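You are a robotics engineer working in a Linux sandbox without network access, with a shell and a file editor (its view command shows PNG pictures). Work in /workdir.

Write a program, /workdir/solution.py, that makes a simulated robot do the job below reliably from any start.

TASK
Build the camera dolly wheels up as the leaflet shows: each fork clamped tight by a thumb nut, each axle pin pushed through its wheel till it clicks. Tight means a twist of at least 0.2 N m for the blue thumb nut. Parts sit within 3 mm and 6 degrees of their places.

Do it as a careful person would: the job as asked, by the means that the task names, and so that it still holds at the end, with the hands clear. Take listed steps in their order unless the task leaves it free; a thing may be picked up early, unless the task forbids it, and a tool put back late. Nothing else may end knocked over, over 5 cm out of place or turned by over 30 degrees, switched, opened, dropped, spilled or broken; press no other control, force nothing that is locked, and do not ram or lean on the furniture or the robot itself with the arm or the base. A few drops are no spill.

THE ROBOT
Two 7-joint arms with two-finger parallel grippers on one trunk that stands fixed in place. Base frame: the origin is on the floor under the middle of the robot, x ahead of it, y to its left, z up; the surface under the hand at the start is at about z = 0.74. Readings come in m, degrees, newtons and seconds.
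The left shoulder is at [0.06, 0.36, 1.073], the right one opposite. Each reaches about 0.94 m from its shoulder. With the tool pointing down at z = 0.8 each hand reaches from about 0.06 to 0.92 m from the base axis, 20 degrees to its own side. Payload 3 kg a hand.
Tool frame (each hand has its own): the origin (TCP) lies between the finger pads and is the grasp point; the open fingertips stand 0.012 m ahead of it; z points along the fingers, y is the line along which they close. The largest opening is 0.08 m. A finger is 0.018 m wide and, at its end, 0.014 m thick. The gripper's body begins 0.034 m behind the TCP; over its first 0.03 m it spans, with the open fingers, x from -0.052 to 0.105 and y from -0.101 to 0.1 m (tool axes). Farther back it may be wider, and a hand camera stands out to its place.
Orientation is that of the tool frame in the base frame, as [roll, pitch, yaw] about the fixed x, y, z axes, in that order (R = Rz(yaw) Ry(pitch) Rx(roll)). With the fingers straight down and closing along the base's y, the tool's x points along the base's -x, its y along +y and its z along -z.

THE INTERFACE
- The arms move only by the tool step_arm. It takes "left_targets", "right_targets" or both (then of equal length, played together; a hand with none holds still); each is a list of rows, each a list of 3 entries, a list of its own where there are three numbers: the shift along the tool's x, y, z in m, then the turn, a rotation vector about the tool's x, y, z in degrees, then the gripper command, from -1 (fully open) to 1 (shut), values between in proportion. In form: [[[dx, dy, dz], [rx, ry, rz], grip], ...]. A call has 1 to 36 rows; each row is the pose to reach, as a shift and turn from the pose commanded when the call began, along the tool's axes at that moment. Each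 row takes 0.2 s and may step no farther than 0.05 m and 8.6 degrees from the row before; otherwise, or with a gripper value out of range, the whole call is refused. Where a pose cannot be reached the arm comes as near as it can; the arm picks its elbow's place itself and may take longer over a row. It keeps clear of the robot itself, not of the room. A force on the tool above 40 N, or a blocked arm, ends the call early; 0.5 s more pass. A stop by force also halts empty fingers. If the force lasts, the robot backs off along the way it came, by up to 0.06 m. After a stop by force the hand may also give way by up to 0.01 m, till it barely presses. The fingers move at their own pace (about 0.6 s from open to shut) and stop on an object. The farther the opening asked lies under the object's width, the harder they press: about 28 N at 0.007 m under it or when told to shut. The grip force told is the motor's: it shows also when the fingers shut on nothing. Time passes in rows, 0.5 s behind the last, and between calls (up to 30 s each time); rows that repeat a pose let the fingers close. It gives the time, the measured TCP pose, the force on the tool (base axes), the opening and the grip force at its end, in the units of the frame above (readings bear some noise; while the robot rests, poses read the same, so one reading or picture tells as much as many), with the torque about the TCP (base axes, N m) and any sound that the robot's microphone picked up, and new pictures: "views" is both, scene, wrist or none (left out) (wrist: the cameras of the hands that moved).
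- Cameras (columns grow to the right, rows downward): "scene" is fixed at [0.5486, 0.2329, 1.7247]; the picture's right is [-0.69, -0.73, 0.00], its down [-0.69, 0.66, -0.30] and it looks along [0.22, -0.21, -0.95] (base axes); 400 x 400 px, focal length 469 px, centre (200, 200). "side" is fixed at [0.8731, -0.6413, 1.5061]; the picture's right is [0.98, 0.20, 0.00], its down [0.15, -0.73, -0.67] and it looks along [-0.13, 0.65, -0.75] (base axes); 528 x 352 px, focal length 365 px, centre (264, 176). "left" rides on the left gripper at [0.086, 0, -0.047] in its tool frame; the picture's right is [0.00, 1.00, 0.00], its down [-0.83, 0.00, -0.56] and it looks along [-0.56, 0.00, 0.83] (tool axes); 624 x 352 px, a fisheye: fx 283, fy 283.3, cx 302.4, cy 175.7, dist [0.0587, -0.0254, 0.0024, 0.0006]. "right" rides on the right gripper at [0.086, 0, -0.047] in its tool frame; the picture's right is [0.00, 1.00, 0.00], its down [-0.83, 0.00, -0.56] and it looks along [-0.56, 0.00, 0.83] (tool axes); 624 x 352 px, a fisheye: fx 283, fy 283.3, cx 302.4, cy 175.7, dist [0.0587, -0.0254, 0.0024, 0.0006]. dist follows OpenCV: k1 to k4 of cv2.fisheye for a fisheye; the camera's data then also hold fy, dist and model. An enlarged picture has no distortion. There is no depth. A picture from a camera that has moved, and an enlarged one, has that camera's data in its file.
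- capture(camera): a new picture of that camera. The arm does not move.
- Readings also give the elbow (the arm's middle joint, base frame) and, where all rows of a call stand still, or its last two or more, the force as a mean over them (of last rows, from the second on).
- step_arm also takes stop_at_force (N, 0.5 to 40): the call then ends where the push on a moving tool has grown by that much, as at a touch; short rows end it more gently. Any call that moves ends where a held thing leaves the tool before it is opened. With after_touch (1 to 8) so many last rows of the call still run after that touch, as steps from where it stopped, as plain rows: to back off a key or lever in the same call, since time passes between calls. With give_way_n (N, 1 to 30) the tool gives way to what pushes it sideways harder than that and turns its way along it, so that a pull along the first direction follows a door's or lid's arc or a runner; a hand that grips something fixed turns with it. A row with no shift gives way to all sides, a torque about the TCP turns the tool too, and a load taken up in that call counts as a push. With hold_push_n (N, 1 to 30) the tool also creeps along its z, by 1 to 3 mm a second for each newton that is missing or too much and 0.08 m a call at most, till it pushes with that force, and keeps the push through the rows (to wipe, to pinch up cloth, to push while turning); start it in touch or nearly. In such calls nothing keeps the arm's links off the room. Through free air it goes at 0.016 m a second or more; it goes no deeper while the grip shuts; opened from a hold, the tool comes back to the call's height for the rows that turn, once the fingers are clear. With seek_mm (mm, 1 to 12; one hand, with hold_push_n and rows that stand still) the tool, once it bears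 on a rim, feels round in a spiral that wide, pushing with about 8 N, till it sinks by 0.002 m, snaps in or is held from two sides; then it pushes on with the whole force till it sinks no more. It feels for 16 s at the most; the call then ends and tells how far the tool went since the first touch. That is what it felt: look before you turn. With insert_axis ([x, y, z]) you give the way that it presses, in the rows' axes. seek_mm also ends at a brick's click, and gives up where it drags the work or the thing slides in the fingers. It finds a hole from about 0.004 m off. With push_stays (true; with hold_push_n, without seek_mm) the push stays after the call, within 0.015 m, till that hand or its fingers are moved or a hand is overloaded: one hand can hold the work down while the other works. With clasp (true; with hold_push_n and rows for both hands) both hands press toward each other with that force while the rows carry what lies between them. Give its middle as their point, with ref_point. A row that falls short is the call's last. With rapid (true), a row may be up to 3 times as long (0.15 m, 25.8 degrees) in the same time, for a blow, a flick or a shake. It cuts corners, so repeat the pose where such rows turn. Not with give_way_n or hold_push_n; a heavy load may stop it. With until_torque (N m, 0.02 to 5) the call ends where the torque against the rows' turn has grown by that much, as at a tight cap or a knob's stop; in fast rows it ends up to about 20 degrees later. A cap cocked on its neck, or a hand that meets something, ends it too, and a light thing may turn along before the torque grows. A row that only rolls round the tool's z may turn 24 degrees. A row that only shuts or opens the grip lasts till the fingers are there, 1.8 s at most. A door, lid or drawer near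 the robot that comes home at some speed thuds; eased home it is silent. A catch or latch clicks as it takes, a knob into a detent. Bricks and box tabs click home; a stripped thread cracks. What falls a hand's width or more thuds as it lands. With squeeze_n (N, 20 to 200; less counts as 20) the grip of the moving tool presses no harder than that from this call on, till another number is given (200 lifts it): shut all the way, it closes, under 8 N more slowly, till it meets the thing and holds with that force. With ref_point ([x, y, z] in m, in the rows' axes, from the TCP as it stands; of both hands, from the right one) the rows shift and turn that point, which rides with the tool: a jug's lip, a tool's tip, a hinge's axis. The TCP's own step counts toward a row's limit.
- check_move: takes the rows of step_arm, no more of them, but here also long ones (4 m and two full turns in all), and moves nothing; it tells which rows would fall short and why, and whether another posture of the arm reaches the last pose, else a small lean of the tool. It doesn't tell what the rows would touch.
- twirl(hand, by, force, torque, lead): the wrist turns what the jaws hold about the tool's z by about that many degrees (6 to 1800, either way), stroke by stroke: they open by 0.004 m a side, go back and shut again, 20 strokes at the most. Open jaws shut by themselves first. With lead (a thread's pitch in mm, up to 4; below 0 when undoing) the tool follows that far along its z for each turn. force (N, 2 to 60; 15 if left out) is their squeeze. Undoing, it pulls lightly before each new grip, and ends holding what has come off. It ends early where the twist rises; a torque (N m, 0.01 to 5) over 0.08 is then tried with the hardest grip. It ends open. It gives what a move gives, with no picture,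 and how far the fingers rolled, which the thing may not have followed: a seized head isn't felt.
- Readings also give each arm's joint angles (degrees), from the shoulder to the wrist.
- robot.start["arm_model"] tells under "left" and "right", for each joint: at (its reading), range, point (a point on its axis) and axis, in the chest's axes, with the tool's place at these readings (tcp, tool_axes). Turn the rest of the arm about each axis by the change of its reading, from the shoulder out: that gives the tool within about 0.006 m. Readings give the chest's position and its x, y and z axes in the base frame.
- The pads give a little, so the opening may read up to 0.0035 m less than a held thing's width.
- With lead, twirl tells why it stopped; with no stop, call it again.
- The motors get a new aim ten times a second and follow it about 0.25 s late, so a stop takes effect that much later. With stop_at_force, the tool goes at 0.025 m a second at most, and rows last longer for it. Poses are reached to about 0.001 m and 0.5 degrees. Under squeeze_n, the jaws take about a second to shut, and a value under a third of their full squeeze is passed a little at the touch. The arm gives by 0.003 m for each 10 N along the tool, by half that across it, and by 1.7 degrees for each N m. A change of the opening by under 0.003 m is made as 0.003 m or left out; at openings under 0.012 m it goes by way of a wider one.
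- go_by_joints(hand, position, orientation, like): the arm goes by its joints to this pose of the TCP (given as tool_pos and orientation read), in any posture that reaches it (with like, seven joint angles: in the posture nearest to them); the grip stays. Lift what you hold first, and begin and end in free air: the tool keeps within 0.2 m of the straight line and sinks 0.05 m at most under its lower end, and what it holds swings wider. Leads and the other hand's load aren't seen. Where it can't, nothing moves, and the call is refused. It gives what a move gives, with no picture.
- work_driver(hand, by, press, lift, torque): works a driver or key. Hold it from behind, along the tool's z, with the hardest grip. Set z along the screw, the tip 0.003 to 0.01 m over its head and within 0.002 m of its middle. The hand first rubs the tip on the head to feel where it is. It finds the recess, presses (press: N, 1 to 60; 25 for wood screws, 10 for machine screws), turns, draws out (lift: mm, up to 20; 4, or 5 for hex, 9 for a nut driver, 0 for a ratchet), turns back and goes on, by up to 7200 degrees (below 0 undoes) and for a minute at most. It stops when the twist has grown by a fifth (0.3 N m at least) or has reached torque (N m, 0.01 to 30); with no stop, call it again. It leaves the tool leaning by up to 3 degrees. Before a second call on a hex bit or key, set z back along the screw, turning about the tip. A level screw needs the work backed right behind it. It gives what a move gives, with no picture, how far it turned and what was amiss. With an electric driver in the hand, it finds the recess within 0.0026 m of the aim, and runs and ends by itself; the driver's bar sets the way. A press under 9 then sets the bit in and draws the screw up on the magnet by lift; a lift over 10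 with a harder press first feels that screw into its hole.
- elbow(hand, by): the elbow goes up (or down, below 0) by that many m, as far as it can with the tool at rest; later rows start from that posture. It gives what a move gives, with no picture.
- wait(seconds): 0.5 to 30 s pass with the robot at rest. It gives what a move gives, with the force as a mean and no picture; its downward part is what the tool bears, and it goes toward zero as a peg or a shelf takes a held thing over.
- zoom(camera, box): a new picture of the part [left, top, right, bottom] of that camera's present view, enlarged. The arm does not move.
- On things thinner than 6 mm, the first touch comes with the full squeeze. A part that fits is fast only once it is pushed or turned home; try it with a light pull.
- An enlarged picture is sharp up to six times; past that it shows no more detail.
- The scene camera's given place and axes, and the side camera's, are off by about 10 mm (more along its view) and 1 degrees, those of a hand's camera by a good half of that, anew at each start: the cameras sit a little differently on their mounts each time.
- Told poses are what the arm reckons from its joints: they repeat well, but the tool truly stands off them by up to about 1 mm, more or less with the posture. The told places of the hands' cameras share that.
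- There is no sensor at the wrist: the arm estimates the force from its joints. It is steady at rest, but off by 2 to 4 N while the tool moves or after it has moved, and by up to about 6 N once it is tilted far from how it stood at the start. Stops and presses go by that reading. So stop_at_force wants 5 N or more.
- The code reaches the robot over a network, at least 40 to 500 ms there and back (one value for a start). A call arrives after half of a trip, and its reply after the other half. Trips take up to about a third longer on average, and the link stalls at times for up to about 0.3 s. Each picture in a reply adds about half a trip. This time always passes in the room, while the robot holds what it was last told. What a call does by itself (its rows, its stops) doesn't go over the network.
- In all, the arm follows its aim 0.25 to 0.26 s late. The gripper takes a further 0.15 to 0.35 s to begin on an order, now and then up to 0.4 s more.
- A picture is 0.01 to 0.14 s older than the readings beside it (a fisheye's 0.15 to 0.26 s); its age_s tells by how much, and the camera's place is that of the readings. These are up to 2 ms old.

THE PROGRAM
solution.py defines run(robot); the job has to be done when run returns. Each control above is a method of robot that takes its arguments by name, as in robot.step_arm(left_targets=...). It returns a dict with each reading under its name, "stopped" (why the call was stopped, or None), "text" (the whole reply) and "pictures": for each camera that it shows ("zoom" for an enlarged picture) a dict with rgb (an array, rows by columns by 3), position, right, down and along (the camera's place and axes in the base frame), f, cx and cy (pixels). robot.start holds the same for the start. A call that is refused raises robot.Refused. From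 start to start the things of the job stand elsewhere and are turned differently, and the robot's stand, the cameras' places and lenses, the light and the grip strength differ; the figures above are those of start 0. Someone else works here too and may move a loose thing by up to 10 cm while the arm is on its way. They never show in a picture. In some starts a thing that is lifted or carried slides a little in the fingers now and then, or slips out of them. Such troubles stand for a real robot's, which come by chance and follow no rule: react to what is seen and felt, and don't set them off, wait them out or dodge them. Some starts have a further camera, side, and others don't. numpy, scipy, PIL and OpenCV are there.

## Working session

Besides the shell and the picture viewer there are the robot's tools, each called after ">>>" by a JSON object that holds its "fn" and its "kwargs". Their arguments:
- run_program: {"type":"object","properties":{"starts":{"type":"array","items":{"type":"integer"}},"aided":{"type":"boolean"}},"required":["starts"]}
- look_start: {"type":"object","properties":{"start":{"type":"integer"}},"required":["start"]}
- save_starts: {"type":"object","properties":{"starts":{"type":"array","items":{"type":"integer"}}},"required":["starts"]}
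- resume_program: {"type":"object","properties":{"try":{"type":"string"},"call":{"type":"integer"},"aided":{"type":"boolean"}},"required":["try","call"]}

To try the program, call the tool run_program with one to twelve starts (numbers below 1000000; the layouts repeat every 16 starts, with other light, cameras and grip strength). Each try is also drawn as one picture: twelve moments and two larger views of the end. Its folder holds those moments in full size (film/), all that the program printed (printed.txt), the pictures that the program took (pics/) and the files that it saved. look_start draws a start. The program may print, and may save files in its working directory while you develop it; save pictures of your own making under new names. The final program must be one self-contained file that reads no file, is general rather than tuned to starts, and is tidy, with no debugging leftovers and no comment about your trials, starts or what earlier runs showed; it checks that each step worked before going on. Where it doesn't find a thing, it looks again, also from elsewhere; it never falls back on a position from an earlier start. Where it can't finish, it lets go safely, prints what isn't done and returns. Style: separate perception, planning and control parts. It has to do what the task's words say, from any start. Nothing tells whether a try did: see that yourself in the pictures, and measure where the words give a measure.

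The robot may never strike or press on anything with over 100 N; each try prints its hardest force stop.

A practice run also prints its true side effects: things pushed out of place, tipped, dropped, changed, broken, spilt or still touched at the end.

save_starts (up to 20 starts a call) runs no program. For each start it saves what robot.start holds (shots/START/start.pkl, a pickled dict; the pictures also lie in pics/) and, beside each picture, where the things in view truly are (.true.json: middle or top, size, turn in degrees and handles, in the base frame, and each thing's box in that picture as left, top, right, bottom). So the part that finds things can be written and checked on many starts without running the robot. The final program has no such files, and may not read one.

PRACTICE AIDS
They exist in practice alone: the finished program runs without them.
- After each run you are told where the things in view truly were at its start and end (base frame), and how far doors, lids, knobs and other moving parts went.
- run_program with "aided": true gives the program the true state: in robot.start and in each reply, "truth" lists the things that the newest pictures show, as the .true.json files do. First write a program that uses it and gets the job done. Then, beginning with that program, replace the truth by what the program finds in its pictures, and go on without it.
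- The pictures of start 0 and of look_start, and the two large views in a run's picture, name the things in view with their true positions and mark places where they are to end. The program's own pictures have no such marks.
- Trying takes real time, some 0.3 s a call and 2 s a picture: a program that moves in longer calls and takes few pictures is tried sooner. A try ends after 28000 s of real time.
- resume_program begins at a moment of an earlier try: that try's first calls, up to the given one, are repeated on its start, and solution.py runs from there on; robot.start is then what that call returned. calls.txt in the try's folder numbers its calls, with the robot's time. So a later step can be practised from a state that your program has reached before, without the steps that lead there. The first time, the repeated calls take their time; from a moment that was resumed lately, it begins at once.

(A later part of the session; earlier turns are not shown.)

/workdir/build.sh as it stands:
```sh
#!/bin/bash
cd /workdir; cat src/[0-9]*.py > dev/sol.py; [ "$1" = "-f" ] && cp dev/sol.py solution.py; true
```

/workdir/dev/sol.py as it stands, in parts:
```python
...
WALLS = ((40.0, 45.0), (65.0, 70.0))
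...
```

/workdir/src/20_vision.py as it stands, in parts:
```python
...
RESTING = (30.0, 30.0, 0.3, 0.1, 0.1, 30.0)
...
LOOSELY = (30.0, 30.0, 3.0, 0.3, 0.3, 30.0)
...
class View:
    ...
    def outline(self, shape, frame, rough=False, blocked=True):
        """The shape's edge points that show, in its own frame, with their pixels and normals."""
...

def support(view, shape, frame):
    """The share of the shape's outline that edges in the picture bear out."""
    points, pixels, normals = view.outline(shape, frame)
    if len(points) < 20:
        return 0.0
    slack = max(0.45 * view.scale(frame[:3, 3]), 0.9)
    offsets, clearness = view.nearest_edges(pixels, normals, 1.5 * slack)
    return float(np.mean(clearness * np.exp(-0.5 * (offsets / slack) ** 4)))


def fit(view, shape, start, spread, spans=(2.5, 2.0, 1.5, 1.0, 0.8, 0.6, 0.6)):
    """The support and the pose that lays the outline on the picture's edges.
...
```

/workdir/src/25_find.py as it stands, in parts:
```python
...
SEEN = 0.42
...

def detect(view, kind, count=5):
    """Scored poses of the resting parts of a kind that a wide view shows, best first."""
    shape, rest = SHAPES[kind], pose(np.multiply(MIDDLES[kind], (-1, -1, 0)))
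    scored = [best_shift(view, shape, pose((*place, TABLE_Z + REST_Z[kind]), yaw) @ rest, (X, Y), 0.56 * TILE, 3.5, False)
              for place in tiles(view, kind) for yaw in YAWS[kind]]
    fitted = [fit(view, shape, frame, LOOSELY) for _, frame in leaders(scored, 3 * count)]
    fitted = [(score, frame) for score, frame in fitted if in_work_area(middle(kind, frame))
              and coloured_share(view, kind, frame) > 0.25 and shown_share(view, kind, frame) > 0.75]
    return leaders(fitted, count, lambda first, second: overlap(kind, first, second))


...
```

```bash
        self.sites = [Site(end, side) for side in (1, -1) for end in (1, -1)]
        self.loose = {kind: [] for kind in STEPS}
        self.racks = np.zeros((0, 3))

    def seat(self, site, kind="fork"):
        return self.deck @ site.offset @ SEATS[kind]

    def due(self, kind):
        """The sites that are ready for a part of this kind."""
        return [site for site in self.sites if len(site.parts) == STEPS.index(kind)]

    def forget(self, kind, part):
        self.loose[kind] = [other for other in self.loose[kind] if other is not part]

    def mark_racks(self):
        """Notes the room that the racks take round the wheels and pins that stand in them."""
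        for kind, xs, ys, top in (("wheel", (-30, 30), (-42, 42), 24), ("pin", (-62, 46), (-30, 30), 9)):
            grid = [(x, y, top - REST_Z[kind]) for x in np.linspace(*xs, 11) for y in np.linspace(*ys, 9)]
            self.racks = np.vstack([self.racks] + [apply(part, grid) for part in self.loose[kind]])

    def obstacles(self, without=None):
        """Points on everything but one loose part."""
        things = [("deck", self.deck)] + [(kind, self.seat(site, kind)) for site in self.sites for kind in site.parts]
        things += [(kind, part) for kind in STEPS for part in self.loose[kind] if part is not without]
        return np.vstack([self.racks] + [apply(frame, SHAPES[kind].rows[:, :3]) for kind, frame in things])


def clearance(tool, opening, obstacles):
    """The least room between the hand and the obstacles that it passes on its way down."""
    points = apply(inverse(tool), obstacles)
    gaps = [np.maximum(np.maximum(low - points, points - high), 0) for low, high in np.array(
        finger_shape(opening).boxes + list(HAND_BOXES))]
    return np.linalg.norm(gaps, axis=2).min()


def same_poses(kind, part):
    """Poses that a round part cannot be told from, each with how little it is liked for a grasp."""
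    if kind == "nut":
        return [(pose(part[:3, 3], yaw), 0.0) for yaw in range(0, 360, 15)]
    if kind == "wheel":
        options = []
        for frame in (pose(part[:3, 3], yaw_of(part) + flip) for flip in (0, 180)):
            options += [(frame @ turn(lean * X), abs(lean) / 4) for lean in range(-45, 16, 5)]
        return options
    return [(part, 0.0)]


def grasps(reach, kind, part, obstacles):
    """The grips of a loose part that an arm can take: cost, the tool's pose and that pose on the part."""
    options = []
    for frame, cost in same_poses(kind, part):
        for grip in GRIPS[kind]:
            tool = frame @ grip
            if reach.allows(tool, tool @ pose(-LOOK_HEIGHT * Z), shifted(tool, 30 * Z)):
                room = clearance(tool, OPENINGS[kind], obstacles)
                options.append((cost + 0.5 * max(0, 12 - room) ** 2 + abs(reach.roll(tool) + reach.sign * ROLL_MIDDLE) / 30, tool, grip))
    return options


def placings(reach, kind, seat, grip):
    """The turns of a part about the vertical with which an arm can bring it to its seat, each with a cost."""
    options = []
    for yaw in SEAT_YAWS[kind]:
        tool = seat @ pose(yaw=yaw) @ grip
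        if reach.allows(tool, tool @ pose(HOVERS[kind])):
            roll = reach.roll(tool)
            options.append((-roll / 10 if kind == "nut" else abs(roll + reach.sign * ROLL_MIDDLE) / 30, yaw))
    return options


def next_move(bench, arms, kind, active):
    """The cheapest way to mount one more part of a kind: the arm, the loose part and the site."""
    moves = []
    for arm, part in itertools.product(arms, bench.loose[kind]):
        place = middle(kind, part)
        for (cost, _, grip), site in itertools.product(grasps(arm.reach, kind, part, bench.obstacles(part)), bench.due(kind)):
            seat = bench.seat(site, kind)
            if placings(arm.reach, kind, seat, grip):
                across = sum(max(0, -arm.reach.sign * (spot[1] - bench.deck[1, 3])) for spot in (place, seat[:3, 3]))
                aside = abs(place[1] - bench.deck[1, 3]) if kind == "fork" else 10 * (arm is not active)
                moves.append((cost + across + aside + seat[0, 3] / 20, arm, part, site))
    return min(moves, key=lambda move: move[0])[1:] if moves else None


def site_excess(deck, site, reaches):
    """By how much the work at a site lies beyond the arm on its side."""
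    frame = deck @ site.offset
    reach = max(reaches, key=lambda reach: reach.sign * frame[1, 0])
    return max(reach.excess(tool_pose(apply(frame, spot) + lead * X, 0)) for spot, lead in (((0, 0, 19), 6), ((SLOT_X, 0, 30), 6)))


def dragged(deck, stud, shift, steps=5):
    """The deck's poses as one of its studs is pulled along a straight line."""
    poses = []
    for _ in range(steps):
        lever, step = deck[:3, :3] @ (stud * (1, 1, 0)), np.r_[shift, 0] / steps
        yaw = np.degrees(np.cross(lever, step)[2] / (DRAG_RADIUS ** 2 + lever @ lever))
        deck = pose(deck[:3, 3] + lever + step, yaw_of(deck) + yaw) @ pose(stud * (-1, -1, 0))
        poses.append(deck)
    return poses


def intrusion(decks, points, margin):
    """How far the deck, grown by a margin, runs into a set of points."""
    depths = [(np.add(DECK_HALF, margin) - np.abs(apply(inverse(deck), points)[:, :2])).min(1) for deck in decks]
    return np.max(depths, initial=0.0)


def next_drag(bench, arms, kind):
    """The pull that best brings the sites within reach: the arm, the site whose stud it holds, the shift."""
    reaches = [arm.reach for arm in arms]
    loose = [apply(part, SHAPES[other].rows[::4, :3]) for other in ("fork", "nut") for part in bench.loose[other]]
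    pulls = []
    for arm, site in itertools.product(arms, bench.sites):
        held = tool_pose(apply(bench.seat(site), 17 * Z), 0)
        if arm.reach.excess(held) > 0:
            continue
        for shift in itertools.product(range(-170, 11, 10), range(-80, 81, 10)):
            decks = dragged(bench.deck, site.offset[:3, 3], shift)
            excesses = {other: site_excess(decks[-1], other, reaches) for other in bench.sites}
            if min(excesses[other] for other in bench.due(kind)) > -3 or decks[-1][0, 3] < WORK_AREA[0][0] + 110:
                continue
            cost = sum(30 + excess for excess in excesses.values() if excess > -3) + 0.1 * np.hypot(*shift)
            cost += 1.5 * sum(intrusion(decks, points, 8) for points in loose) + 10 * intrusion(decks, bench.racks, 4)
            cost += 0.3 * abs(yaw_of(decks[-1]) - 90) + 0.1 * max(0, -arm.reach.sign * held[1, 3])
            pulls.append((cost, arm, site, np.r_[shift, 0.0]))
    return min(pulls, key=lambda pull: pull[0])[1:] if pulls else None


EOF
cat > src/50_job.py <<'EOF'
# ----------------------------------------------------------------------------------------------
# The job
# ----------------------------------------------------------------------------------------------

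TOUCH_N = 8.0
PITCH = 1.25
TIGHT_NM = 0.22
STATIONS = {"left": (270.0, 20.0), "right": (-330.0, -80.0)}
CALIBRATION_VIEWS = ((0, 0, 150), (90, -25, 240), (180, 0, 150), (100, 10, 170), (20, -25, 200))


class Job:
    def __init__(self, robot):
        self.arms = [Arm(robot, side) for side in ("left", "right")]
        self.active = None
        self.bench = Bench()

    # Moving in and out

    def park(self, arm):
        arm.travel(tool_pose((520, 400 * arm.reach.sign, 960), 0), height=900)

    def use(self, arm):
        if self.active not in (None, arm):
            self.park(self.active)
        self.active = arm
        return arm

    # Finding things

    def overview(self, arm, variant=0):
        """Wide views of an arm's half of the table; each variant looks from somewhere else."""
        x, aside, heading, lean = ((745, 0, 0, -14), (700, 50, 60, -8), (790, -40, -35, -5))[variant % 3]
        self.use(arm)
        views = []
        for y in STATIONS[arm.side]:
            point = np.array([x, y + aside * arm.reach.sign, TABLE_Z])
            arm.travel(arm.aimed(point, 340, -arm.reach.sign * heading, lean))
            views.append(arm.look(point, 200))
        return views

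    def note_deck(self, views):
        score, deck = max((found for view in views for found in detect(view, "deck", 2)), key=lambda item: item[0],
                          default=(0, None))
        if score >= 0.3:
            before = 90 if self.bench.deck is None else yaw_of(self.bench.deck)
            flip = 180 * (abs(wrapped(yaw_of(deck) - before)) > 90)
            self.bench.deck = pose((*deck[:2, 3], TABLE_Z), yaw_of(deck) + flip)
        return score >= 0.3

    def note_parts(self, views, kind):
        """Renews the list of a kind's loose parts as far as the views reach."""
        bench = self.bench
        mounted = [bench.seat(site, kind) for site in bench.sites if kind in site.parts]
        found = [item for view in views for item in detect(view, kind) if item[0] >= SEEN]
        found += [(0.0, part) for part in bench.loose[kind] if all(shown_share(view, kind, part) < 0.9 for view in views)]
        found = [item for item in found if not any(overlap(kind, item[1], seat) for seat in mounted)]
        found = leaders(found, len(bench.sites) - len(mounted), lambda first, second: overlap(kind, first, second))
        bench.loose[kind] = [pose((*part[:2, 3], TABLE_Z + REST_Z[kind]), yaw_of(part)) for _, part in found]

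    def calibrate(self, arm, fork):
        """Finds how the hand's camera is mounted, from a fork seen from several sides."""
        sightings = []
        for heading, lean, distance in CALIBRATION_VIEWS:
            point = middle("fork", fork)
            tool = arm.aimed(point, distance, -arm.reach.sign * heading, lean)
            if not arm.reach.allows(tool):
                continue
            arm.travel(tool, height=830)
            view = arm.look(point, 65)
            score, seen = relocate(view, "fork", fork, FREELY, slack=18)
            if score >= 0.5:
                sightings.append((view, seen))
                arm.mount, fork, misfit = solve_mount(sightings)
                if misfit > 0.6:
                    break
        if len(sightings) < 4 or misfit > 0.6:
            arm.mount = NOMINAL_MOUNT
            return False
        return True

    def prepare(self):
        for arm in self.arms:
            self.park(arm)
        views = []
        for arm in self.arms:
            for variant in range(4):
                own = self.overview(arm, variant)
                forks = [fork for view in own for score, fork in detect(view, "fork") if score >= SEEN]
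                forks.sort(key=lambda fork: abs(middle("fork", fork)[1] - 150 * arm.reach.sign))
                if forks and self.calibrate(arm, forks[min(variant // 2, len(forks) - 1)]):
                    break
            else:
                raise Mishap(f"the {arm.side} camera could not be calibrated")
            for view in own:
                view.remount(arm.mount)
            views += own
        if not self.note_deck(views):
            self.find_deck(self.active)
        for kind in STEPS:
            self.note_parts(views, kind)
        self.bench.mark_racks()

    def find_deck(self, arm):
        self.use(arm)
        point = np.array([760.0, -30.0, TABLE_Z]) if self.bench.deck is None else self.bench.deck[:3, 3]
        for heading, lean, distance in ((0, -10, 330), (60, 0, 330), (-30, 0, 380), (30, -5, 400)):
            tool = arm.aimed(point, distance, -arm.reach.sign * heading, lean)
            if arm.reach.allows(tool):
                arm.travel(tool)
                if self.note_deck([arm.look(point, 220)]):
                    return
        raise Mishap("the deck was not found")

    def locate_site(self, view, site):
        """Renews the deck's pose from a close view of one of its sites."""
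        bench, seat = self.bench, self.bench.seat(site)
        if site.parts:
            view.blockers += [(SHAPES[kind], bench.seat(site, kind)) for kind in site.parts[1:]]
            score, fork = relocate(view, "fork", seat)
            deck = fork @ inverse(site.offset)
            del view.blockers[len(view.blockers) + 1 - len(site.parts):]
        else:
            score, deck = relocate(view, "deck", bench.deck, pivot=seat[:3, 3])
        if score < SEEN:
            return False
        stud = apply(deck, site.offset[:3, 3])
        bench.deck = pose(stud, yaw_of(deck)) @ pose(-site.offset[:3, 3])
        return True

    def inspect(self, arm, site, kind, axis, travel):
        """Looks down on a site; the step by which a part that is being mounted lies from its seat."""
        bench = self.bench
        tools = [bench.seat(site) @ tool_pose((35, -15 * np.sign(heading), 95), heading) for heading in (90, -90)]
        tools = sorted(filter(arm.reach.allows, tools), key=lambda tool: abs(arm.reach.roll(tool) - arm.reach.roll(arm.tool)))
        for tool in tools:
            arm.travel(tool, height=0)
            view = arm.look(apply(bench.seat(site), (40, 0, 22)), 70)
            view.blockers.append((SHAPES[kind], bench.seat(site, kind)))
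            if self.locate_site(view, site):
                view.blockers[1:] = [(SHAPES[other], bench.seat(site, other)) for other in site.parts]
                score, step = along_its_way(view, kind, bench.seat(site, kind), axis, travel)
                if score >= SEEN and coloured_share(view, kind, nudged(bench.seat(site, kind), step)) > 0.2:
                    return step
        raise Mishap(f"no {kind} is seen at the {site.name} site")

    # Taking and bringing a part

    def fetch(self, arm, kind, part, site):
        """Takes a loose part up; the tool's pose on it."""
        bench, seat = self.bench, self.bench.seat(site, kind)
        bench.forget(kind, part)
        obstacles = bench.obstacles()
        arm.jaws(OPENINGS[kind])
        for _ in range(3):
            options = [option for option in grasps(arm.reach, kind, part, obstacles) if placings(arm.reach, kind, seat, option[2])]
            if not options:
                raise Mishap(f"a {kind} lies out of reach")
            _, tool, grip = min(options, key=lambda option: option[0])
            arm.travel(tool @ pose(-LOOK_HEIGHT * Z), height=840)
            view = arm.look(middle(kind, part), RADII[kind] + 20)
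            score, seen = relocate(view, kind, part)
            if score < SEEN or coloured_share(view, kind, seen) < 0.2:
                raise Mishap(f"a {kind} is no longer where it was")
            seen = pose(seen[:3, 3], yaw_of(part if kind == "nut" else seen))
            tool, moved, part = seen @ inverse(part) @ tool, difference(part, seen), seen
            if np.linalg.norm(moved[:3]) < 8 and abs(moved[5]) < 8:
                break
        arm.move(tool @ pose(-28 * Z))
        if arm.feel(tool, TOUCH_N) > 3:
            raise Mishap(f"the fingers met something on the way to a {kind}")
        arm.jaws(0)
        if abs(arm.width - WIDTHS[kind]) > 3:
            raise Mishap(f"the fingers missed a {kind}")
        arm.lift(32)
        return grip

    def bring(self, arm, kind, site, grip):
        """Carries the held part near its site and looks at both; the tool's pose that would seat the part."""
        bench = self.bench
        for _ in range(3):
            options = placings(arm.reach, kind, bench.seat(site, kind), grip)
            if not options:
                raise Mishap(f"the {site.name} site is out of reach")
            spin = pose(yaw=min(options)[1])
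            arm.travel(bench.seat(site, kind) @ spin @ grip @ pose(HOVERS[kind]), height={"wheel": 862}.get(kind, 830))
            view = arm.look((apply(bench.seat(site), (35, 0, 10)) + middle(kind, arm.tool @ inverse(grip))) / 2, 75)
            score, part = held_pose(view, kind, arm.tool @ inverse(grip))
            if score < SEEN - 0.1 or abs(arm.width - WIDTHS[kind]) > 3:
                raise Mishap(f"the {kind} does not sit in the fingers")
            grip = inverse(part) @ arm.tool
            view.blockers.append((SHAPES[kind], part))
            if self.locate_site(view, site):
                return bench.seat(site, kind) @ spin @ grip
            self.find_deck(arm)
        raise Mishap(f"the {site.name} site was not seen")

    def set_down(self, arm, kind, tool, start, allowance):
        """Lowers the held part from a height till it bears, which it must do near its seat."""
        arm.move(shifted(tool, (start + 6) * Z))
        arm.move(shifted(tool, start * Z))
        arm.feel(shifted(tool, -4 * Z), TOUCH_N)
        return arm.tool[2, 3] - tool[2, 3] < allowance

    def place(self, arm, kind, site, grip, start, allowance):
        for _ in range(3):
            tool = self.bring(arm, kind, site, grip)
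            if self.set_down(arm, kind, tool, start, allowance):
                return tool
            arm.move(shifted(tool, (start + 6) * Z))
        raise Mishap(f"the {kind} does not go into its seat at the {site.name} site")

    def release(self, arm, kind):
        arm.jaws(WIDTHS[kind] + 12)
        arm.lift(40)

    # The leaflet's steps

    def mount_fork(self, arm, site, grip):
        self.place(arm, "fork", site, grip, STUD_HEIGHT + 2, 1.8)
        self.release(arm, "fork")
        seat = self.bench.seat(site)
        score, fork = relocate(arm.look(middle("fork", seat), 60), "fork", seat, FREELY)
        step = difference(seat, fork)
        if score < SEEN or abs(step[2]) > 2 or np.abs(step[3:5]).max() > 2.5 or np.abs(step[:2]).max() > 6:
            raise Mishap(f"the fork is not seated at the {site.name} site")

    def stroke(self, arm, sink, **options):
        """Turns the hand clockwise as far as the wrist goes, following the thread down; the angle turned."""
        angle = ROLL_SPAN + arm.reach.sign * (arm.wrist - ROLL_MIDDLE)
        count, before = int(np.ceil(angle / 22)), arm.wrist
        steps = [np.array([0, 0, min(sink, PITCH * angle / 360), 0, 0, angle]) * (k + 1) / count for k in range(count)]
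        arm.play(steps, **options)
        return abs(arm.wrist - before)

    def wind_back(self, arm):
        angle = ROLL_SPAN - arm.reach.sign * (arm.wrist - ROLL_MIDDLE)
        count = int(np.ceil(angle / 22))
        arm.play([np.array([0, 0, 0, 0, 0, -angle]) * (k + 1) / count for k in range(count)])

    def mount_nut(self, arm, site, grip):
        bench, way = self.bench, STUD_HEIGHT - PLATE_TOP
        for _ in range(3):
            tool = shifted(self.bring(arm, "nut", site, grip), way * Z)
            if self.set_down(arm, "nut", tool, 3, 1.8):
                break
        stud, start = pose(bench.seat(site)[:3, 3]), shifted(arm.tool, -1.5 * Z)
        angle = ROLL_SPAN + arm.reach.sign * (arm.wrist - ROLL_MIDDLE)
        arm.follow([start] + [stud @ pose(-PITCH * a / 360 * Z, -a) @ inverse(stud) @ start for a in np.arange(7.5, angle, 7.5)])
        self.release(arm, "nut")
        for _ in range(4):
            height = self.inspect(arm, site, "nut", Z, way)[2]
            self.turn_nut(arm, site, height)
            height = self.inspect(arm, site, "nut", Z, way)[2]
            if height < 1.2:
                return
        raise Mishap(f"the nut at the {site.name} site does not run down")

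    def turn_nut(self, arm, site, height):
        """Runs a nut down from a height over its seat and tightens it."""
        place = apply(self.bench.seat(site, "nut") @ GRIPS["nut"][0], (0, 0, 0))
        heading = arm.reach.middle_heading(pose(place)) + ROLL_SPAN - 5
        arm.jaws(WIDTHS["nut"] + 10)
        arm.travel(tool_pose(place + 32 * Z, heading), height=0)
        for k in range(int(np.ceil(height / PITCH * 360 / 290)) + 2):
            if k:
                self.wind_back(arm)
            if arm.feel(tool_pose(place + max(height, 0.5) * Z, heading_of(arm.tool)), TOUCH_N) > 3:
                raise Mishap("the fingers met something on the way to a nut")
            arm.jaws(0)
            if abs(arm.width - WIDTHS["nut"]) > 3:
                raise Mishap("the fingers missed a nut")
            height -= PITCH * self.stroke(arm, max(height, 0)) / 360
            arm.jaws(WIDTHS["nut"] + 9)
        arm.lift(40)

    def mount_wheel(self, arm, site, grip):
        self.place(arm, "wheel", site, grip, FORK_TOP + WHEEL_RADIUS - AXLE_Z + 2, 5)
        self.release(arm, "wheel")
        step = self.inspect(arm, site, "wheel", Z, 4)
        if np.abs(step[:3]).max() > 3:
            raise Mishap(f"the wheel does not lie in its fork at the {site.name} site")

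    def mount_pin(self, arm, site, grip):
        bench = self.bench
        tool = self.bring(arm, "pin", site, grip)
        outward = bench.seat(site)[:3, 0]
        start = shifted(tool, (PIN_SHAFT + 10) * outward)
        arm.move(shifted(start, 45 * Z), start)
        arm.move(shifted(tool, (PIN_SHAFT + 3) * outward))
        arm.feel(shifted(tool, (PIN_SHAFT - 22) * outward), 15)
        self.release(arm, "pin")
        for _ in range(3):
            proud = self.inspect(arm, site, "pin", X, 26)[0]
            if proud < 1.0:
                return
            self.squeeze_pin(arm, site, proud)
        raise Mishap(f"the pin at the {site.name} site does not click home")

    def squeeze_pin(self, arm, site, proud):
        """Presses a pin home between one finger on its head and one behind the fork."""
        seat = self.bench.seat(site)
        heading = wrapped(heading_of(arm.tool) - yaw_of(seat))
        tool = seat @ tool_pose(((WALLS[0][0] + WALLS[1][1] + PIN_HEAD + proud) / 2, 0, AXLE_Z + 15.5), 90 * np.sign(heading))
        arm.jaws(FULL_OPENING)
        arm.move(shifted(tool, 25 * Z))
        if arm.feel(tool, TOUCH_N) > 3:
            raise Mishap("the fingers met something on the way to a pin")
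        arm.grip = 1.0
        arm.follow([shifted(arm.tool, -share * proud / 2 * seat[:3, 0]) for share in (0, 0, 0.3, 0.6, 1, 1, 1, 1)])
        arm.jaws(0)
        arm.jaws(64)
        arm.lift(30)

    def draw_deck(self, arm, site, shift):
        """Pulls the deck over the table by one of its studs."""
        bench = self.bench
        self.use(arm)
        tools = [bench.seat(site) @ tool_pose((0, 0, 17.5), heading) for heading in (0, 180)]
        tools = [tool for tool in tools if arm.reach.allows(tool, shifted(tool, shift))]
        spin = inverse(bench.seat(site)) @ min(tools, key=lambda tool: abs(arm.reach.roll(tool)))
        arm.jaws(26)
        arm.travel(bench.seat(site) @ spin @ pose(-LOOK_HEIGHT * Z), height=830)
        if not self.locate_site(arm.look(apply(bench.seat(site), (25, 0, 10)), 75), site):
            raise Mishap("the deck is no longer where it was")
        tool = bench.seat(site) @ spin
        arm.move(shifted(tool, 14 * Z))
        arm.feel(tool, TOUCH_N)
        arm.jaws(0)
        if abs(arm.width - 8) > 3:
            raise Mishap("the fingers missed a stud")
        start = arm.tool
        arm.move(shifted(start, shift + 2 * unit(shift)), stride=10)
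        bench.deck = dragged(bench.deck, site.offset[:3, 3], shift[:2])[-1]
        arm.jaws(22)
        arm.lift(40)
        self.find_deck(arm)

    # The whole

    def advance(self, kind):
        bench = self.bench
        move = next_move(bench, self.arms, kind, self.active)
        if move:
            arm, part, site = move
            grip = self.fetch(self.use(arm), kind, part, site)
            getattr(self, "mount_" + kind)(arm, site, grip)
            site.parts.append(kind)
            return
        reaches = [arm.reach for arm in self.arms]
        if max(site_excess(bench.deck, site, reaches) for site in bench.due(kind)) > -3:
            pull = next_drag(bench, self.arms, kind)
            if pull:
                return self.draw_deck(*pull)
        raise Mishap(f"no {kind} is at hand")

    def recover(self, kind, variant):
        arm = self.active
        arm.jaws(max(arm.width + 12, 30))
        arm.lift(max(0, 860 - arm.tool[2, 3]))
        views = self.overview(arm, variant)
        self.note_deck(views)
        self.note_parts(views, kind)
        if len(self.bench.loose[kind]) < len(self.bench.due(kind)):
            self.note_parts(views + self.overview(self.arms[1 - self.arms.index(arm)], variant), kind)

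    def build(self):
        self.prepare()
        for kind in STEPS:
            mishaps = 0
            while self.bench.due(kind) and mishaps < 4:
                try:
                    self.advance(kind)
                except Mishap as mishap:
                    print(f"Looking again: {mishap}.")
                    self.recover(kind, mishaps)
                    mishaps += 1


def run(robot):
    job = Job(robot)
    try:
        job.build()
    except Mishap as mishap:
        print(f"Giving up: {mishap}.")
    for arm in job.arms:
        job.park(arm)
    for site in job.bench.sites:
        missing = [kind for kind in STEPS if kind not in site.parts]
        if missing:
            print(f"Not done at the {site.name} site: {', '.join(missing)}.")
EOF
./build.sh
cat > dev/harness.py <<'EOF'
"""Development wrapper: logs calls, fits and overlays of the program in dev/sol.py."""
import sys,time,pickle,os,traceback; sys.path.insert(0,'/workdir/dev'); sys.path.insert(0,'/workdir')
import numpy as np, cv2
np.set_printoptions(precision=1,suppress=True,linewidth=200)
def install(S, robot):
    from pv import draw
    log=open('log.txt','w'); st=dict(t=0,n=0,pic=0,t0=time.time()); recs=[]
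    def L(*a): print('%6.1f #%d'%(st['t'],st['n']),*a,file=log,flush=True)
    class R:
        start=robot.start; Refused=robot.Refused
        def __getattr__(s,name):
            f=getattr(robot,name)
            def call(**kw):
                r=f(**kw); st['n']+=1; st['t']=r.get('time_s',st['t'])
                if 'truth' in r: st['truth']=r['truth']
                if name!='zoom':
                    h='left' if 'left_targets' in kw or kw.get('hand')=='left' else 'right'; rows=kw.get(h+'_targets',[])
                    extra=[l for l in r['text'].split('\n') if not l.startswith(('right_','left_','chest','time_s'))]
                    L('   ',name,h[0],len(rows),{k:v for k,v in kw.items() if k not in('views','left_targets','right_targets')} or '',np.array(r[h+'_tool_pos'])*1000,'hd %.1f'%((r[h+'_orientation'][2])%360-180),'F',r[h+'_force'],'Tz',r[h+'_wrist_torque'][2],'w %.1f/%.0f'%(r[h+'_width']*1000,r[h+'_grasp_force']),'j7',r[h+'_joint angles'][6],r['stopped'] or '',extra or '')
                return r
            return call
    os.makedirs('ov',exist_ok=True)
    look=S.Arm.look
    def look2(s,*a,**k):
        v=look(s,*a,**k); st['pic']+=1; v.idx=st['pic']; v.items=[]; v.mount=s.mount; v.width=s.width
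        cv2.imwrite('ov/%03d.png'%v.idx,v.rgb[...,::-1]); L('look',v.idx); return v
    S.Arm.look=look2
    def wrap(name):
        f=getattr(S,name)
        def g(view,kind,*a,**k):
            t=time.time(); r=f(view,kind,*a,**k)
            if name=='detect':
                L(name,view.idx,kind,'%.1fs'%(time.time()-t),' '.join('%.2f%s/%d'%(s,S.middle(kind,x)[:2],S.yaw_of(x)) for s,x in r)); new=[x for s,x in r if s>.3]
            elif name=='along_its_way':
                L(name,view.idx,kind,'%.2f'%r[0],r[1]); new=[S.nudged(a[0],r[1])]
            else:
                L(name,view.idx,kind,'%.2f'%r[0],S.difference(a[0],r[1]),'at',r[1][:3,3],'%.1f'%S.yaw_of(r[1]),'col %.2f'%S.coloured_share(view,kind,r[1])); new=[r[1]]
            recs.append(dict(name=name,idx=view.idx,kind=kind,args=a,kw=k,result=r,lens={k:v for k,v in view.lens.items() if k!='rgb'},tool=view.tool,camera=view.camera,width=view.width,
                blockers=[([k for k,s in S.SHAPES.items() if s is sh][0],fr) for sh,fr in view.blockers[1:]]))
            im=draw(view,[(S.SHAPES[kind],x) for x in new],base=getattr(view,'im',None),first=len(view.items)); view.items+=new; view.im=im
            cv2.imwrite('ov/%03d.jpg'%view.idx,im[...,::-1]); return r
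        setattr(S,name,g)
    for n in('detect','relocate','held_pose','along_its_way'): wrap(n)
    sm=S.solve_mount
    def sm2(x):
        r=sm(x); L('mount',np.round(S.difference(S.NOMINAL_MOUNT,r[0]),2).tolist(),'%.2f'%r[2]); return r
    S.solve_mount=sm2
    def trace(name):
        f=getattr(S.Job,name)
        def g(s,*a,**k):
            L('==',name,*[getattr(x,'side',getattr(x,'name',x if isinstance(x,(str,int,float)) or (isinstance(x,np.ndarray) and x.ndim==1) else '')) for x in a])
            st['job']=s
            try: return f(s,*a,**k)
            except S.Mishap as e: L('!!',name,e); raise
        setattr(S.Job,name,g)
    for n in dir(S.Job):
        if not n.startswith('_') and n not in('use','stroke','wind_back','release','park','locate_site'): trace(n)
    def done():
        L('END real %.0fs pics %d'%(time.time()-st['t0'],st['pic'])); pickle.dump(recs,open('recs.pkl','wb'))
    return R(),done
def go(robot,main=None):
    import sol as S
    r,done=install(S,robot)
    try: (main or S.run)(r)
    finally: done()
EOF
python3 - <<'EOF'
s=open('/workdir/dev/pv.py').read()
s=s.replace("def draw(view,items,up=1):\n    im=np.ascontiguousarray(view.rgb.copy())","def draw(view,items,up=1,base=None,first=0):\n    im=np.ascontiguousarray(view.rgb.copy() if base is None else base)").replace("enumerate(items):","enumerate(items,first):").replace("np.set_printoptions(precision=2,suppress=True,linewidth=170)","np.set_printoptions(precision=1 if 'harness' in sys.modules else 2,suppress=True,linewidth=170)")
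open('/workdir/dev/pv.py','w').write(s)
EOF
cat > dev/wrapper.py <<'EOF'
import sys; sys.path.insert(0,'/workdir/dev')
import harness
def run(robot): harness.go(robot)
EOF
cp dev/wrapper.py solution.py
python3 dev/t4.py fork,deck,nut,wheel,pin 17 & python3 dev/t4.py fork,deck,nut,wheel,pin 22 > o1.txt; wait; cat o1.txt
```

```text
/dev/vda        252G  1.8G   80G   3% /
17 0 fork 7.5s  *0.71(5) 0.40(58) 0.31(185) 0.29(256) 0.27(236)
17 0 nut 0.1s  *0.81(5) *0.76(5)
17 0 wheel 0.7s  *0.73(7) *0.64(6)
17 0 pin 0.6s  *0.73(7) *0.38(8)
17 1 fork 7.5s  *0.79(6) *0.76(5) 0.37(58) 0.26(34) *0.19(1)
17 1 deck 6.3s  *0.53(7) 0.19(103) 0.13(113) 0.12(158)
17 2 fork 8.4s  *0.44(7) 0.28(52) 0.28(340) 0.27(288) 0.22(175)
17 2 nut 0.2s  *0.57(6) *0.51(9)
17 2 wheel 1.0s  *0.78(6) *0.62(3)
17 2 pin 1.0s  0.53(44) *0.45(6)
17 3 fork 6.9s  *0.77(9) *0.55(8) 0.38(36) 0.32(47) 0.27(45)
17 3 deck 6.1s  *0.38(5) 0.16(215) 0.15(114) 0.13(118) 0.13(186)
17 3 nut 0.2s  *0.22(12)
17 3 pin 0.8s  0.52(43)
22 0 fork 7.7s  *0.42(6) 0.33(291) 0.30(232) 0.28(309)
22 0 nut 0.1s  *0.50(10) *0.41(4)
22 0 wheel 1.0s  *0.49(13) *0.49(7)
22 0 pin 0.8s  *0.71(11) *0.61(14)
22 1 fork 8.3s  *0.34(7) *0.30(6) *0.28(14) 0.26(110) 0.25(46)
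22 1 deck 7.1s  *0.23(12) 0.16(160) 0.16(118) 0.12(154) 0.10(237)
22 1 nut 0.1s  *0.50(16)
22 2 fork 8.0s  *0.74(1) 0.36(246) 0.28(275) 0.25(186) 0.23(237)
22 2 nut 0.1s  *0.62(1) *0.54(1)
22 2 wheel 0.8s  *0.79(1) *0.67(1)
22 2 pin 0.8s  *0.86(0) 0.80(42)
22 3 fork 6.4s  *0.83(1) *0.74(1) *0.72(2) 0.31(42) 0.17(160)
22 3 deck 5.3s  *0.54(1) 0.20(166) 0.14(96) 0.13(120) 0.11(218)
22 3 wheel 0.8s  *0.26(13)
```

```bash
cd /workdir && sed -i 's/^LOOSELY = .*/LOOSELY = (30.0, 30.0, 10.0, 1.0, 1.0, 30.0)/' src/20_vision.py && sed -i 's/fitted = \[fit(view, shape, frame, LOOSELY) for _, frame in leaders(scored, 3 \* count)\]/fitted = [fit(view, shape, frame, LOOSELY, (4, 3, 3, 2.5, 2, 1.5, 1, 1)) for _, frame in leaders(scored, 3 * count)]/' src/25_find.py && ./build.sh && (python3 dev/t4.py fork,deck 22 18 20 24 | cut -c1-70 & python3 dev/t4.py fork,deck 19 21 25 27 | cut -c1-70 > o1.txt; wait; cat o1.txt)
```

```text
22 0 fork 8.9s  *0.72(9) 0.36(294) 0.31(232) 0.31(307)
22 1 fork 9.0s  *0.83(9) *0.81(9) *0.78(8) 0.27(47) 0.26(112)
22 1 deck 9.6s  *0.25(12) 0.17(160) 0.16(117) 0.12(236) 0.12(154)
22 2 fork 9.3s  *0.74(1) 0.36(246) 0.32(185) 0.29(243) 0.29(275)
22 3 fork 9.5s  *0.84(1) *0.76(1) *0.73(2) 0.31(43) 0.25(156)
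22 3 deck 8.0s  *0.71(2) 0.20(166) 0.15(97) 0.13(119) 0.10(218)
18 0 fork 9.3s  *0.79(6) 0.33(267) 0.32(201) 0.31(166) 0.30(261)
18 1 fork 9.6s  *0.76(6) *0.74(6) *0.73(6) 0.65(54) 0.22(34)
18 1 deck 7.7s  *0.75(7) 0.31(94) 0.31(113) 0.18(126) 0.11(172)
18 2 fork 9.6s  *0.76(1) 0.46(55) 0.36(291) 0.30(207)
18 3 fork 9.2s  *0.83(2) *0.76(3) 0.69(52) 0.35(31) 0.23(45)
18 3 deck 8.1s  *0.49(1) 0.33(122) 0.29(100) 0.18(124) 0.11(156)
20 0 fork 8.8s  *0.73(1) 0.43(54) 0.34(210) 0.30(250) 0.26(141)
20 1 fork 9.3s  *0.80(2) *0.78(1) *0.72(2) 0.64(53) 0.26(163)
20 1 deck 7.8s  *0.67(1) 0.21(214) 0.18(116) 0.14(265) 0.13(247)
20 2 fork 9.3s  *0.72(5) 0.35(265) 0.34(259) 0.28(187)
20 3 fork 9.0s  *0.82(4) *0.75(6) *0.68(4) 0.45(48) 0.30(49)
20 3 deck 7.3s  *0.70(4) 0.17(101) 0.16(123) 0.16(106) 0.14(149)
24 0 fork 8.7s  *0.79(3) 0.34(242) 0.32(168) 0.30(147) 0.20(188)
24 1 fork 8.9s  *0.89(2) *0.82(3) 0.77(56) 0.24(49) *0.21(3)
24 1 deck 6.5s  *0.35(2) 0.22(100) 0.15(128) 0.14(200) 0.12(127)
24 2 fork 7.7s  *0.75(2) 0.34(251) 0.33(163) 0.31(231) 0.30(136)
24 3 fork 7.7s  *0.83(4) *0.79(4) *0.78(4) 0.28(219) 0.26(50)
24 3 deck 5.9s  *0.68(5) 0.23(104) 0.15(233) 0.14(214) 0.13(260)
19 0 fork 8.3s  *0.76(8) 0.35(306) 0.27(237) 0.17(324)
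19 1 fork 8.7s  *0.83(8) *0.76(9) 0.30(18) 0.27(201)
19 1 deck 8.2s  *0.28(7) 0.22(121) 0.16(122) 0.16(228)
19 2 fork 10.0s  *0.71(3) 0.40(56) 0.33(168) 0.32(221) 0.29(237)
19 3 fork 10.6s  *0.80(3) *0.72(3) *0.71(3) 0.59(51) 0.28(150)
19 3 deck 8.1s  *0.54(1) 0.34(123) 0.23(98) 0.18(118) 0.17(154)
21 0 fork 10.2s  *0.66(2) 0.31(272) 0.22(306) 0.18(316) 0.15(247)
21 1 fork 10.0s  *0.69(2) *0.65(2) 0.52(58) 0.34(28) 0.29(335)
21 1 deck 8.9s  *0.63(3) 0.29(98) 0.15(135) 0.11(124) 0.11(151)
21 2 fork 10.5s  *0.61(9) 0.31(176) 0.26(99) 0.23(223) 0.21(62)
21 3 fork 9.6s  *0.66(7) *0.65(9) *0.64(9) 0.53(45) 0.24(38)
21 3 deck 7.4s  *0.62(9) 0.23(109) 0.19(119) 0.14(230) 0.11(234)
25 0 fork 9.7s  *0.78(0) 0.40(257) 0.32(173) 0.31(277) 0.29(219)
25 1 fork 10.6s  *0.86(0) *0.73(0) 0.28(333) *0.24(2) 0.21(44)
25 1 deck 7.2s  *0.74(0) 0.27(120) 0.27(120) 0.22(100) 0.14(180)
25 2 fork 9.1s  *0.72(6) 0.39(48) 0.29(45) 0.27(90) 0.26(292)
25 3 fork 8.7s  *0.77(7) *0.69(7) 0.63(47) *0.40(7) 0.37(116)
25 3 deck 7.2s  *0.70(8) 0.26(122) 0.22(176) 0.17(257) 0.16(210)
27 0 fork 8.2s  *0.78(2) 0.39(339) 0.36(243) 0.35(301) 0.31(277)
27 1 fork 9.1s  *0.78(3) *0.75(3) 0.63(55) 0.37(355) 0.26(305)
27 1 deck 6.2s  *0.69(3) 0.30(118) 0.22(98) 0.17(119) 0.13(172)
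27 2 fork 7.9s  *0.67(3) 0.31(210) 0.30(215) 0.22(240) 0.21(151)
27 3 fork 7.5s  *0.77(3) *0.69(3) *0.68(2) 0.50(50) 0.27(43)
27 3 deck 5.3s  *0.66(5) 0.18(122)
```

```bash
cd /workdir && python3 - <<'EOF'
s=open('src/20_vision.py').read()
s=s.replace('''def support(view, shape, frame):
    """The share of the shape's outline that edges in the picture bear out."""
    points, pixels, normals = view.outline(shape, frame)
    if len(points) < 20:
        return 0.0
''','''def support(view, shape, frame, up_to=np.inf):
    """The share of the shape's outline, up to a place along its x, that edges in the picture bear out."""
    points, pixels, normals = view.outline(shape, frame)
    pixels, normals = pixels[points[:, 0] < up_to], normals[points[:, 0] < up_to]
    if len(pixels) < 20:
        return 0.0
''')
open('src/20_vision.py','w').write(s)
s=open('src/25_find.py').read()
s=s.replace("def detect(view, kind, count=5):","def detect(view, kind, spread=RESTING, count=5):").replace("fit(view, shape, frame, LOOSELY, (4,","fit(view, shape, frame, spread, (4,")
s=s.replace('''    fitted = [(score, frame) for score, frame in fitted if in_work_area''','''    if kind == "fork":
        fitted = [(min(score, 1.4 * support(view, shape, frame, WALLS[0][0] - 5)), frame) for score, frame in fitted]
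    fitted = [(score, frame) for score, frame in fitted if in_work_area''')
open('src/25_find.py','w').write(s)
s=open('src/50_job.py').read()
s=s.replace('detect(view, "deck", 2)','detect(view, "deck", count=2)').replace('detect(view, "fork") if score >= SEEN','detect(view, "fork", LOOSELY) if score >= 0.5')
open('src/50_job.py','w').write(s)
EOF
./build.sh
```

```text
(no output)
```

>>> {"fn": "run_program", "kwargs": {"starts": [16], "aided": true}}

```text
start 16: the program ran to its end; ended at 1204 s after 561 calls; force stops 0; side effects: none; picture: runs/016_start16/film.png
truly, at the start (base frame, m): dolly deck middle [0.801, -0.048, 0.75], turned -111.0 degrees; wheel fork middle [0.615, 0.03, 0.761], turned 96.0 degrees; dolly wheel middle [0.864, 0.289, 0.771], turned -153.0 degrees; wheel fork middle [0.62, 0.159, 0.761], turned 80.0 degrees; dolly wheel middle [0.886, 0.244, 0.771], turned -153.0 degrees; wheel fork middle [0.605, -0.089, 0.761], turned -111.0 degrees; dolly wheel middle [0.858, -0.281, 0.771], turned -153.0 degrees; wheel fork middle [0.624, -0.21, 0.761], turned -105.0 degrees; dolly wheel middle [0.881, -0.325, 0.771], turned -153.0 degrees; blue thumb nut middle [0.699, 0.16, 0.748], turned -117.0 degrees; axle pin middle [0.775, 0.221, 0.756], turned -125.0 degrees; blue thumb nut middle [0.687, 0.239, 0.748], turned -118.0 degrees; axle pin middle [0.813, 0.24, 0.756], turned -125.0 degrees; blue thumb nut middle [0.653, -0.375, 0.748], turned -97.0 degrees; axle pin middle [0.774, -0.358, 0.756], turned -124.0 degrees; blue thumb nut middle [0.666, -0.293, 0.748], turned -106.0 degrees
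truly, at the end (base frame, m): dolly deck middle [0.67, -0.088, 0.75], turned -80.0 degrees; wheel fork middle [0.597, -0.022, 0.769], turned -82.0 degrees; dolly wheel middle [0.591, 0.005, 0.78], turned -168.0 degrees; wheel fork middle [0.715, -0.001, 0.769], turned -82.0 degrees; dolly wheel middle [0.709, 0.025, 0.78], turned 13.0 degrees; wheel fork middle [0.625, -0.176, 0.769], turned 100.0 degrees; dolly wheel middle [0.63, -0.202, 0.78], turned 12.0 degrees; wheel fork middle [0.727, -0.163, 0.776], turned -95.0 degrees; dolly wheel middle [0.881, -0.325, 0.771], turned -161.0 degrees; blue thumb nut middle [0.72, -0.028, 0.761], turned -136.0 degrees; axle pin middle [0.59, 0.01, 0.78], turned -168.0 degrees; blue thumb nut middle [0.602, -0.05, 0.761], turned -116.0 degrees; axle pin middle [0.708, 0.032, 0.781], turned 8.0 degrees; blue thumb nut middle [0.62, -0.148, 0.761], turned -79.0 degrees; axle pin middle [0.632, -0.208, 0.78], turned 15.0 degrees; blue thumb nut middle [0.666, -0.293, 0.748], turned -106.0 degrees
Looking again: the left arm was stopped: stopped in row 4 (left hand): the held thing left the tool; the commanded pose is now the measured one.
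Looking again: the right arm was stopped: stopped in row 7 (right hand): the held thing left the tool; the commanded pose is now the measured one.
Looking again: a fork is no longer where it was.
Looking again: no fork is at hand.
Looking again: a nut is no longer where it was.
Looking again: the left arm was stopped: stopped in row 14 (left hand): the held thing left the tool; the commanded pose is now the measured one.
Not done at the far right site: fork, nut, wheel, pin.
```

```bash
cd /workdir && ls && wc -l src/* dev/* && cat build.sh && cat dev/wrapper.py && cat dev/harness.py
```

```text
__pycache__
build.sh
dev
lay.py
m1.png
m2.png
mont.py
o1.txt
o2.txt
pics
runs
shots
solution.py
src
start0
     86 src/00_head.py
    214 src/10_shapes.py
    190 src/20_vision.py
    126 src/25_find.py
     50 src/30_planning.py
    159 src/35_plans.py
     84 src/40_control.py
    391 src/50_job.py
      1 dev/M0.pkl
      0 dev/__pycache__
     52 dev/dims.py
     32 dev/fit0.py
     65 dev/fitfork.py
     68 dev/fitfork2.py
      1 dev/forkcams.pkl
     65 dev/harness.py
     68 dev/lib0.py
     23 dev/meas.py
     21 dev/pv.py
     12 dev/rec.py
      5 dev/showlog.py
   1300 dev/sol.py
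     15 dev/t1.py
     11 dev/t2.py
     11 dev/t3.py
     25 dev/t4.py
      3 dev/wrapper.py
   3078 totalwc: dev/__pycache__: Is a directory
```

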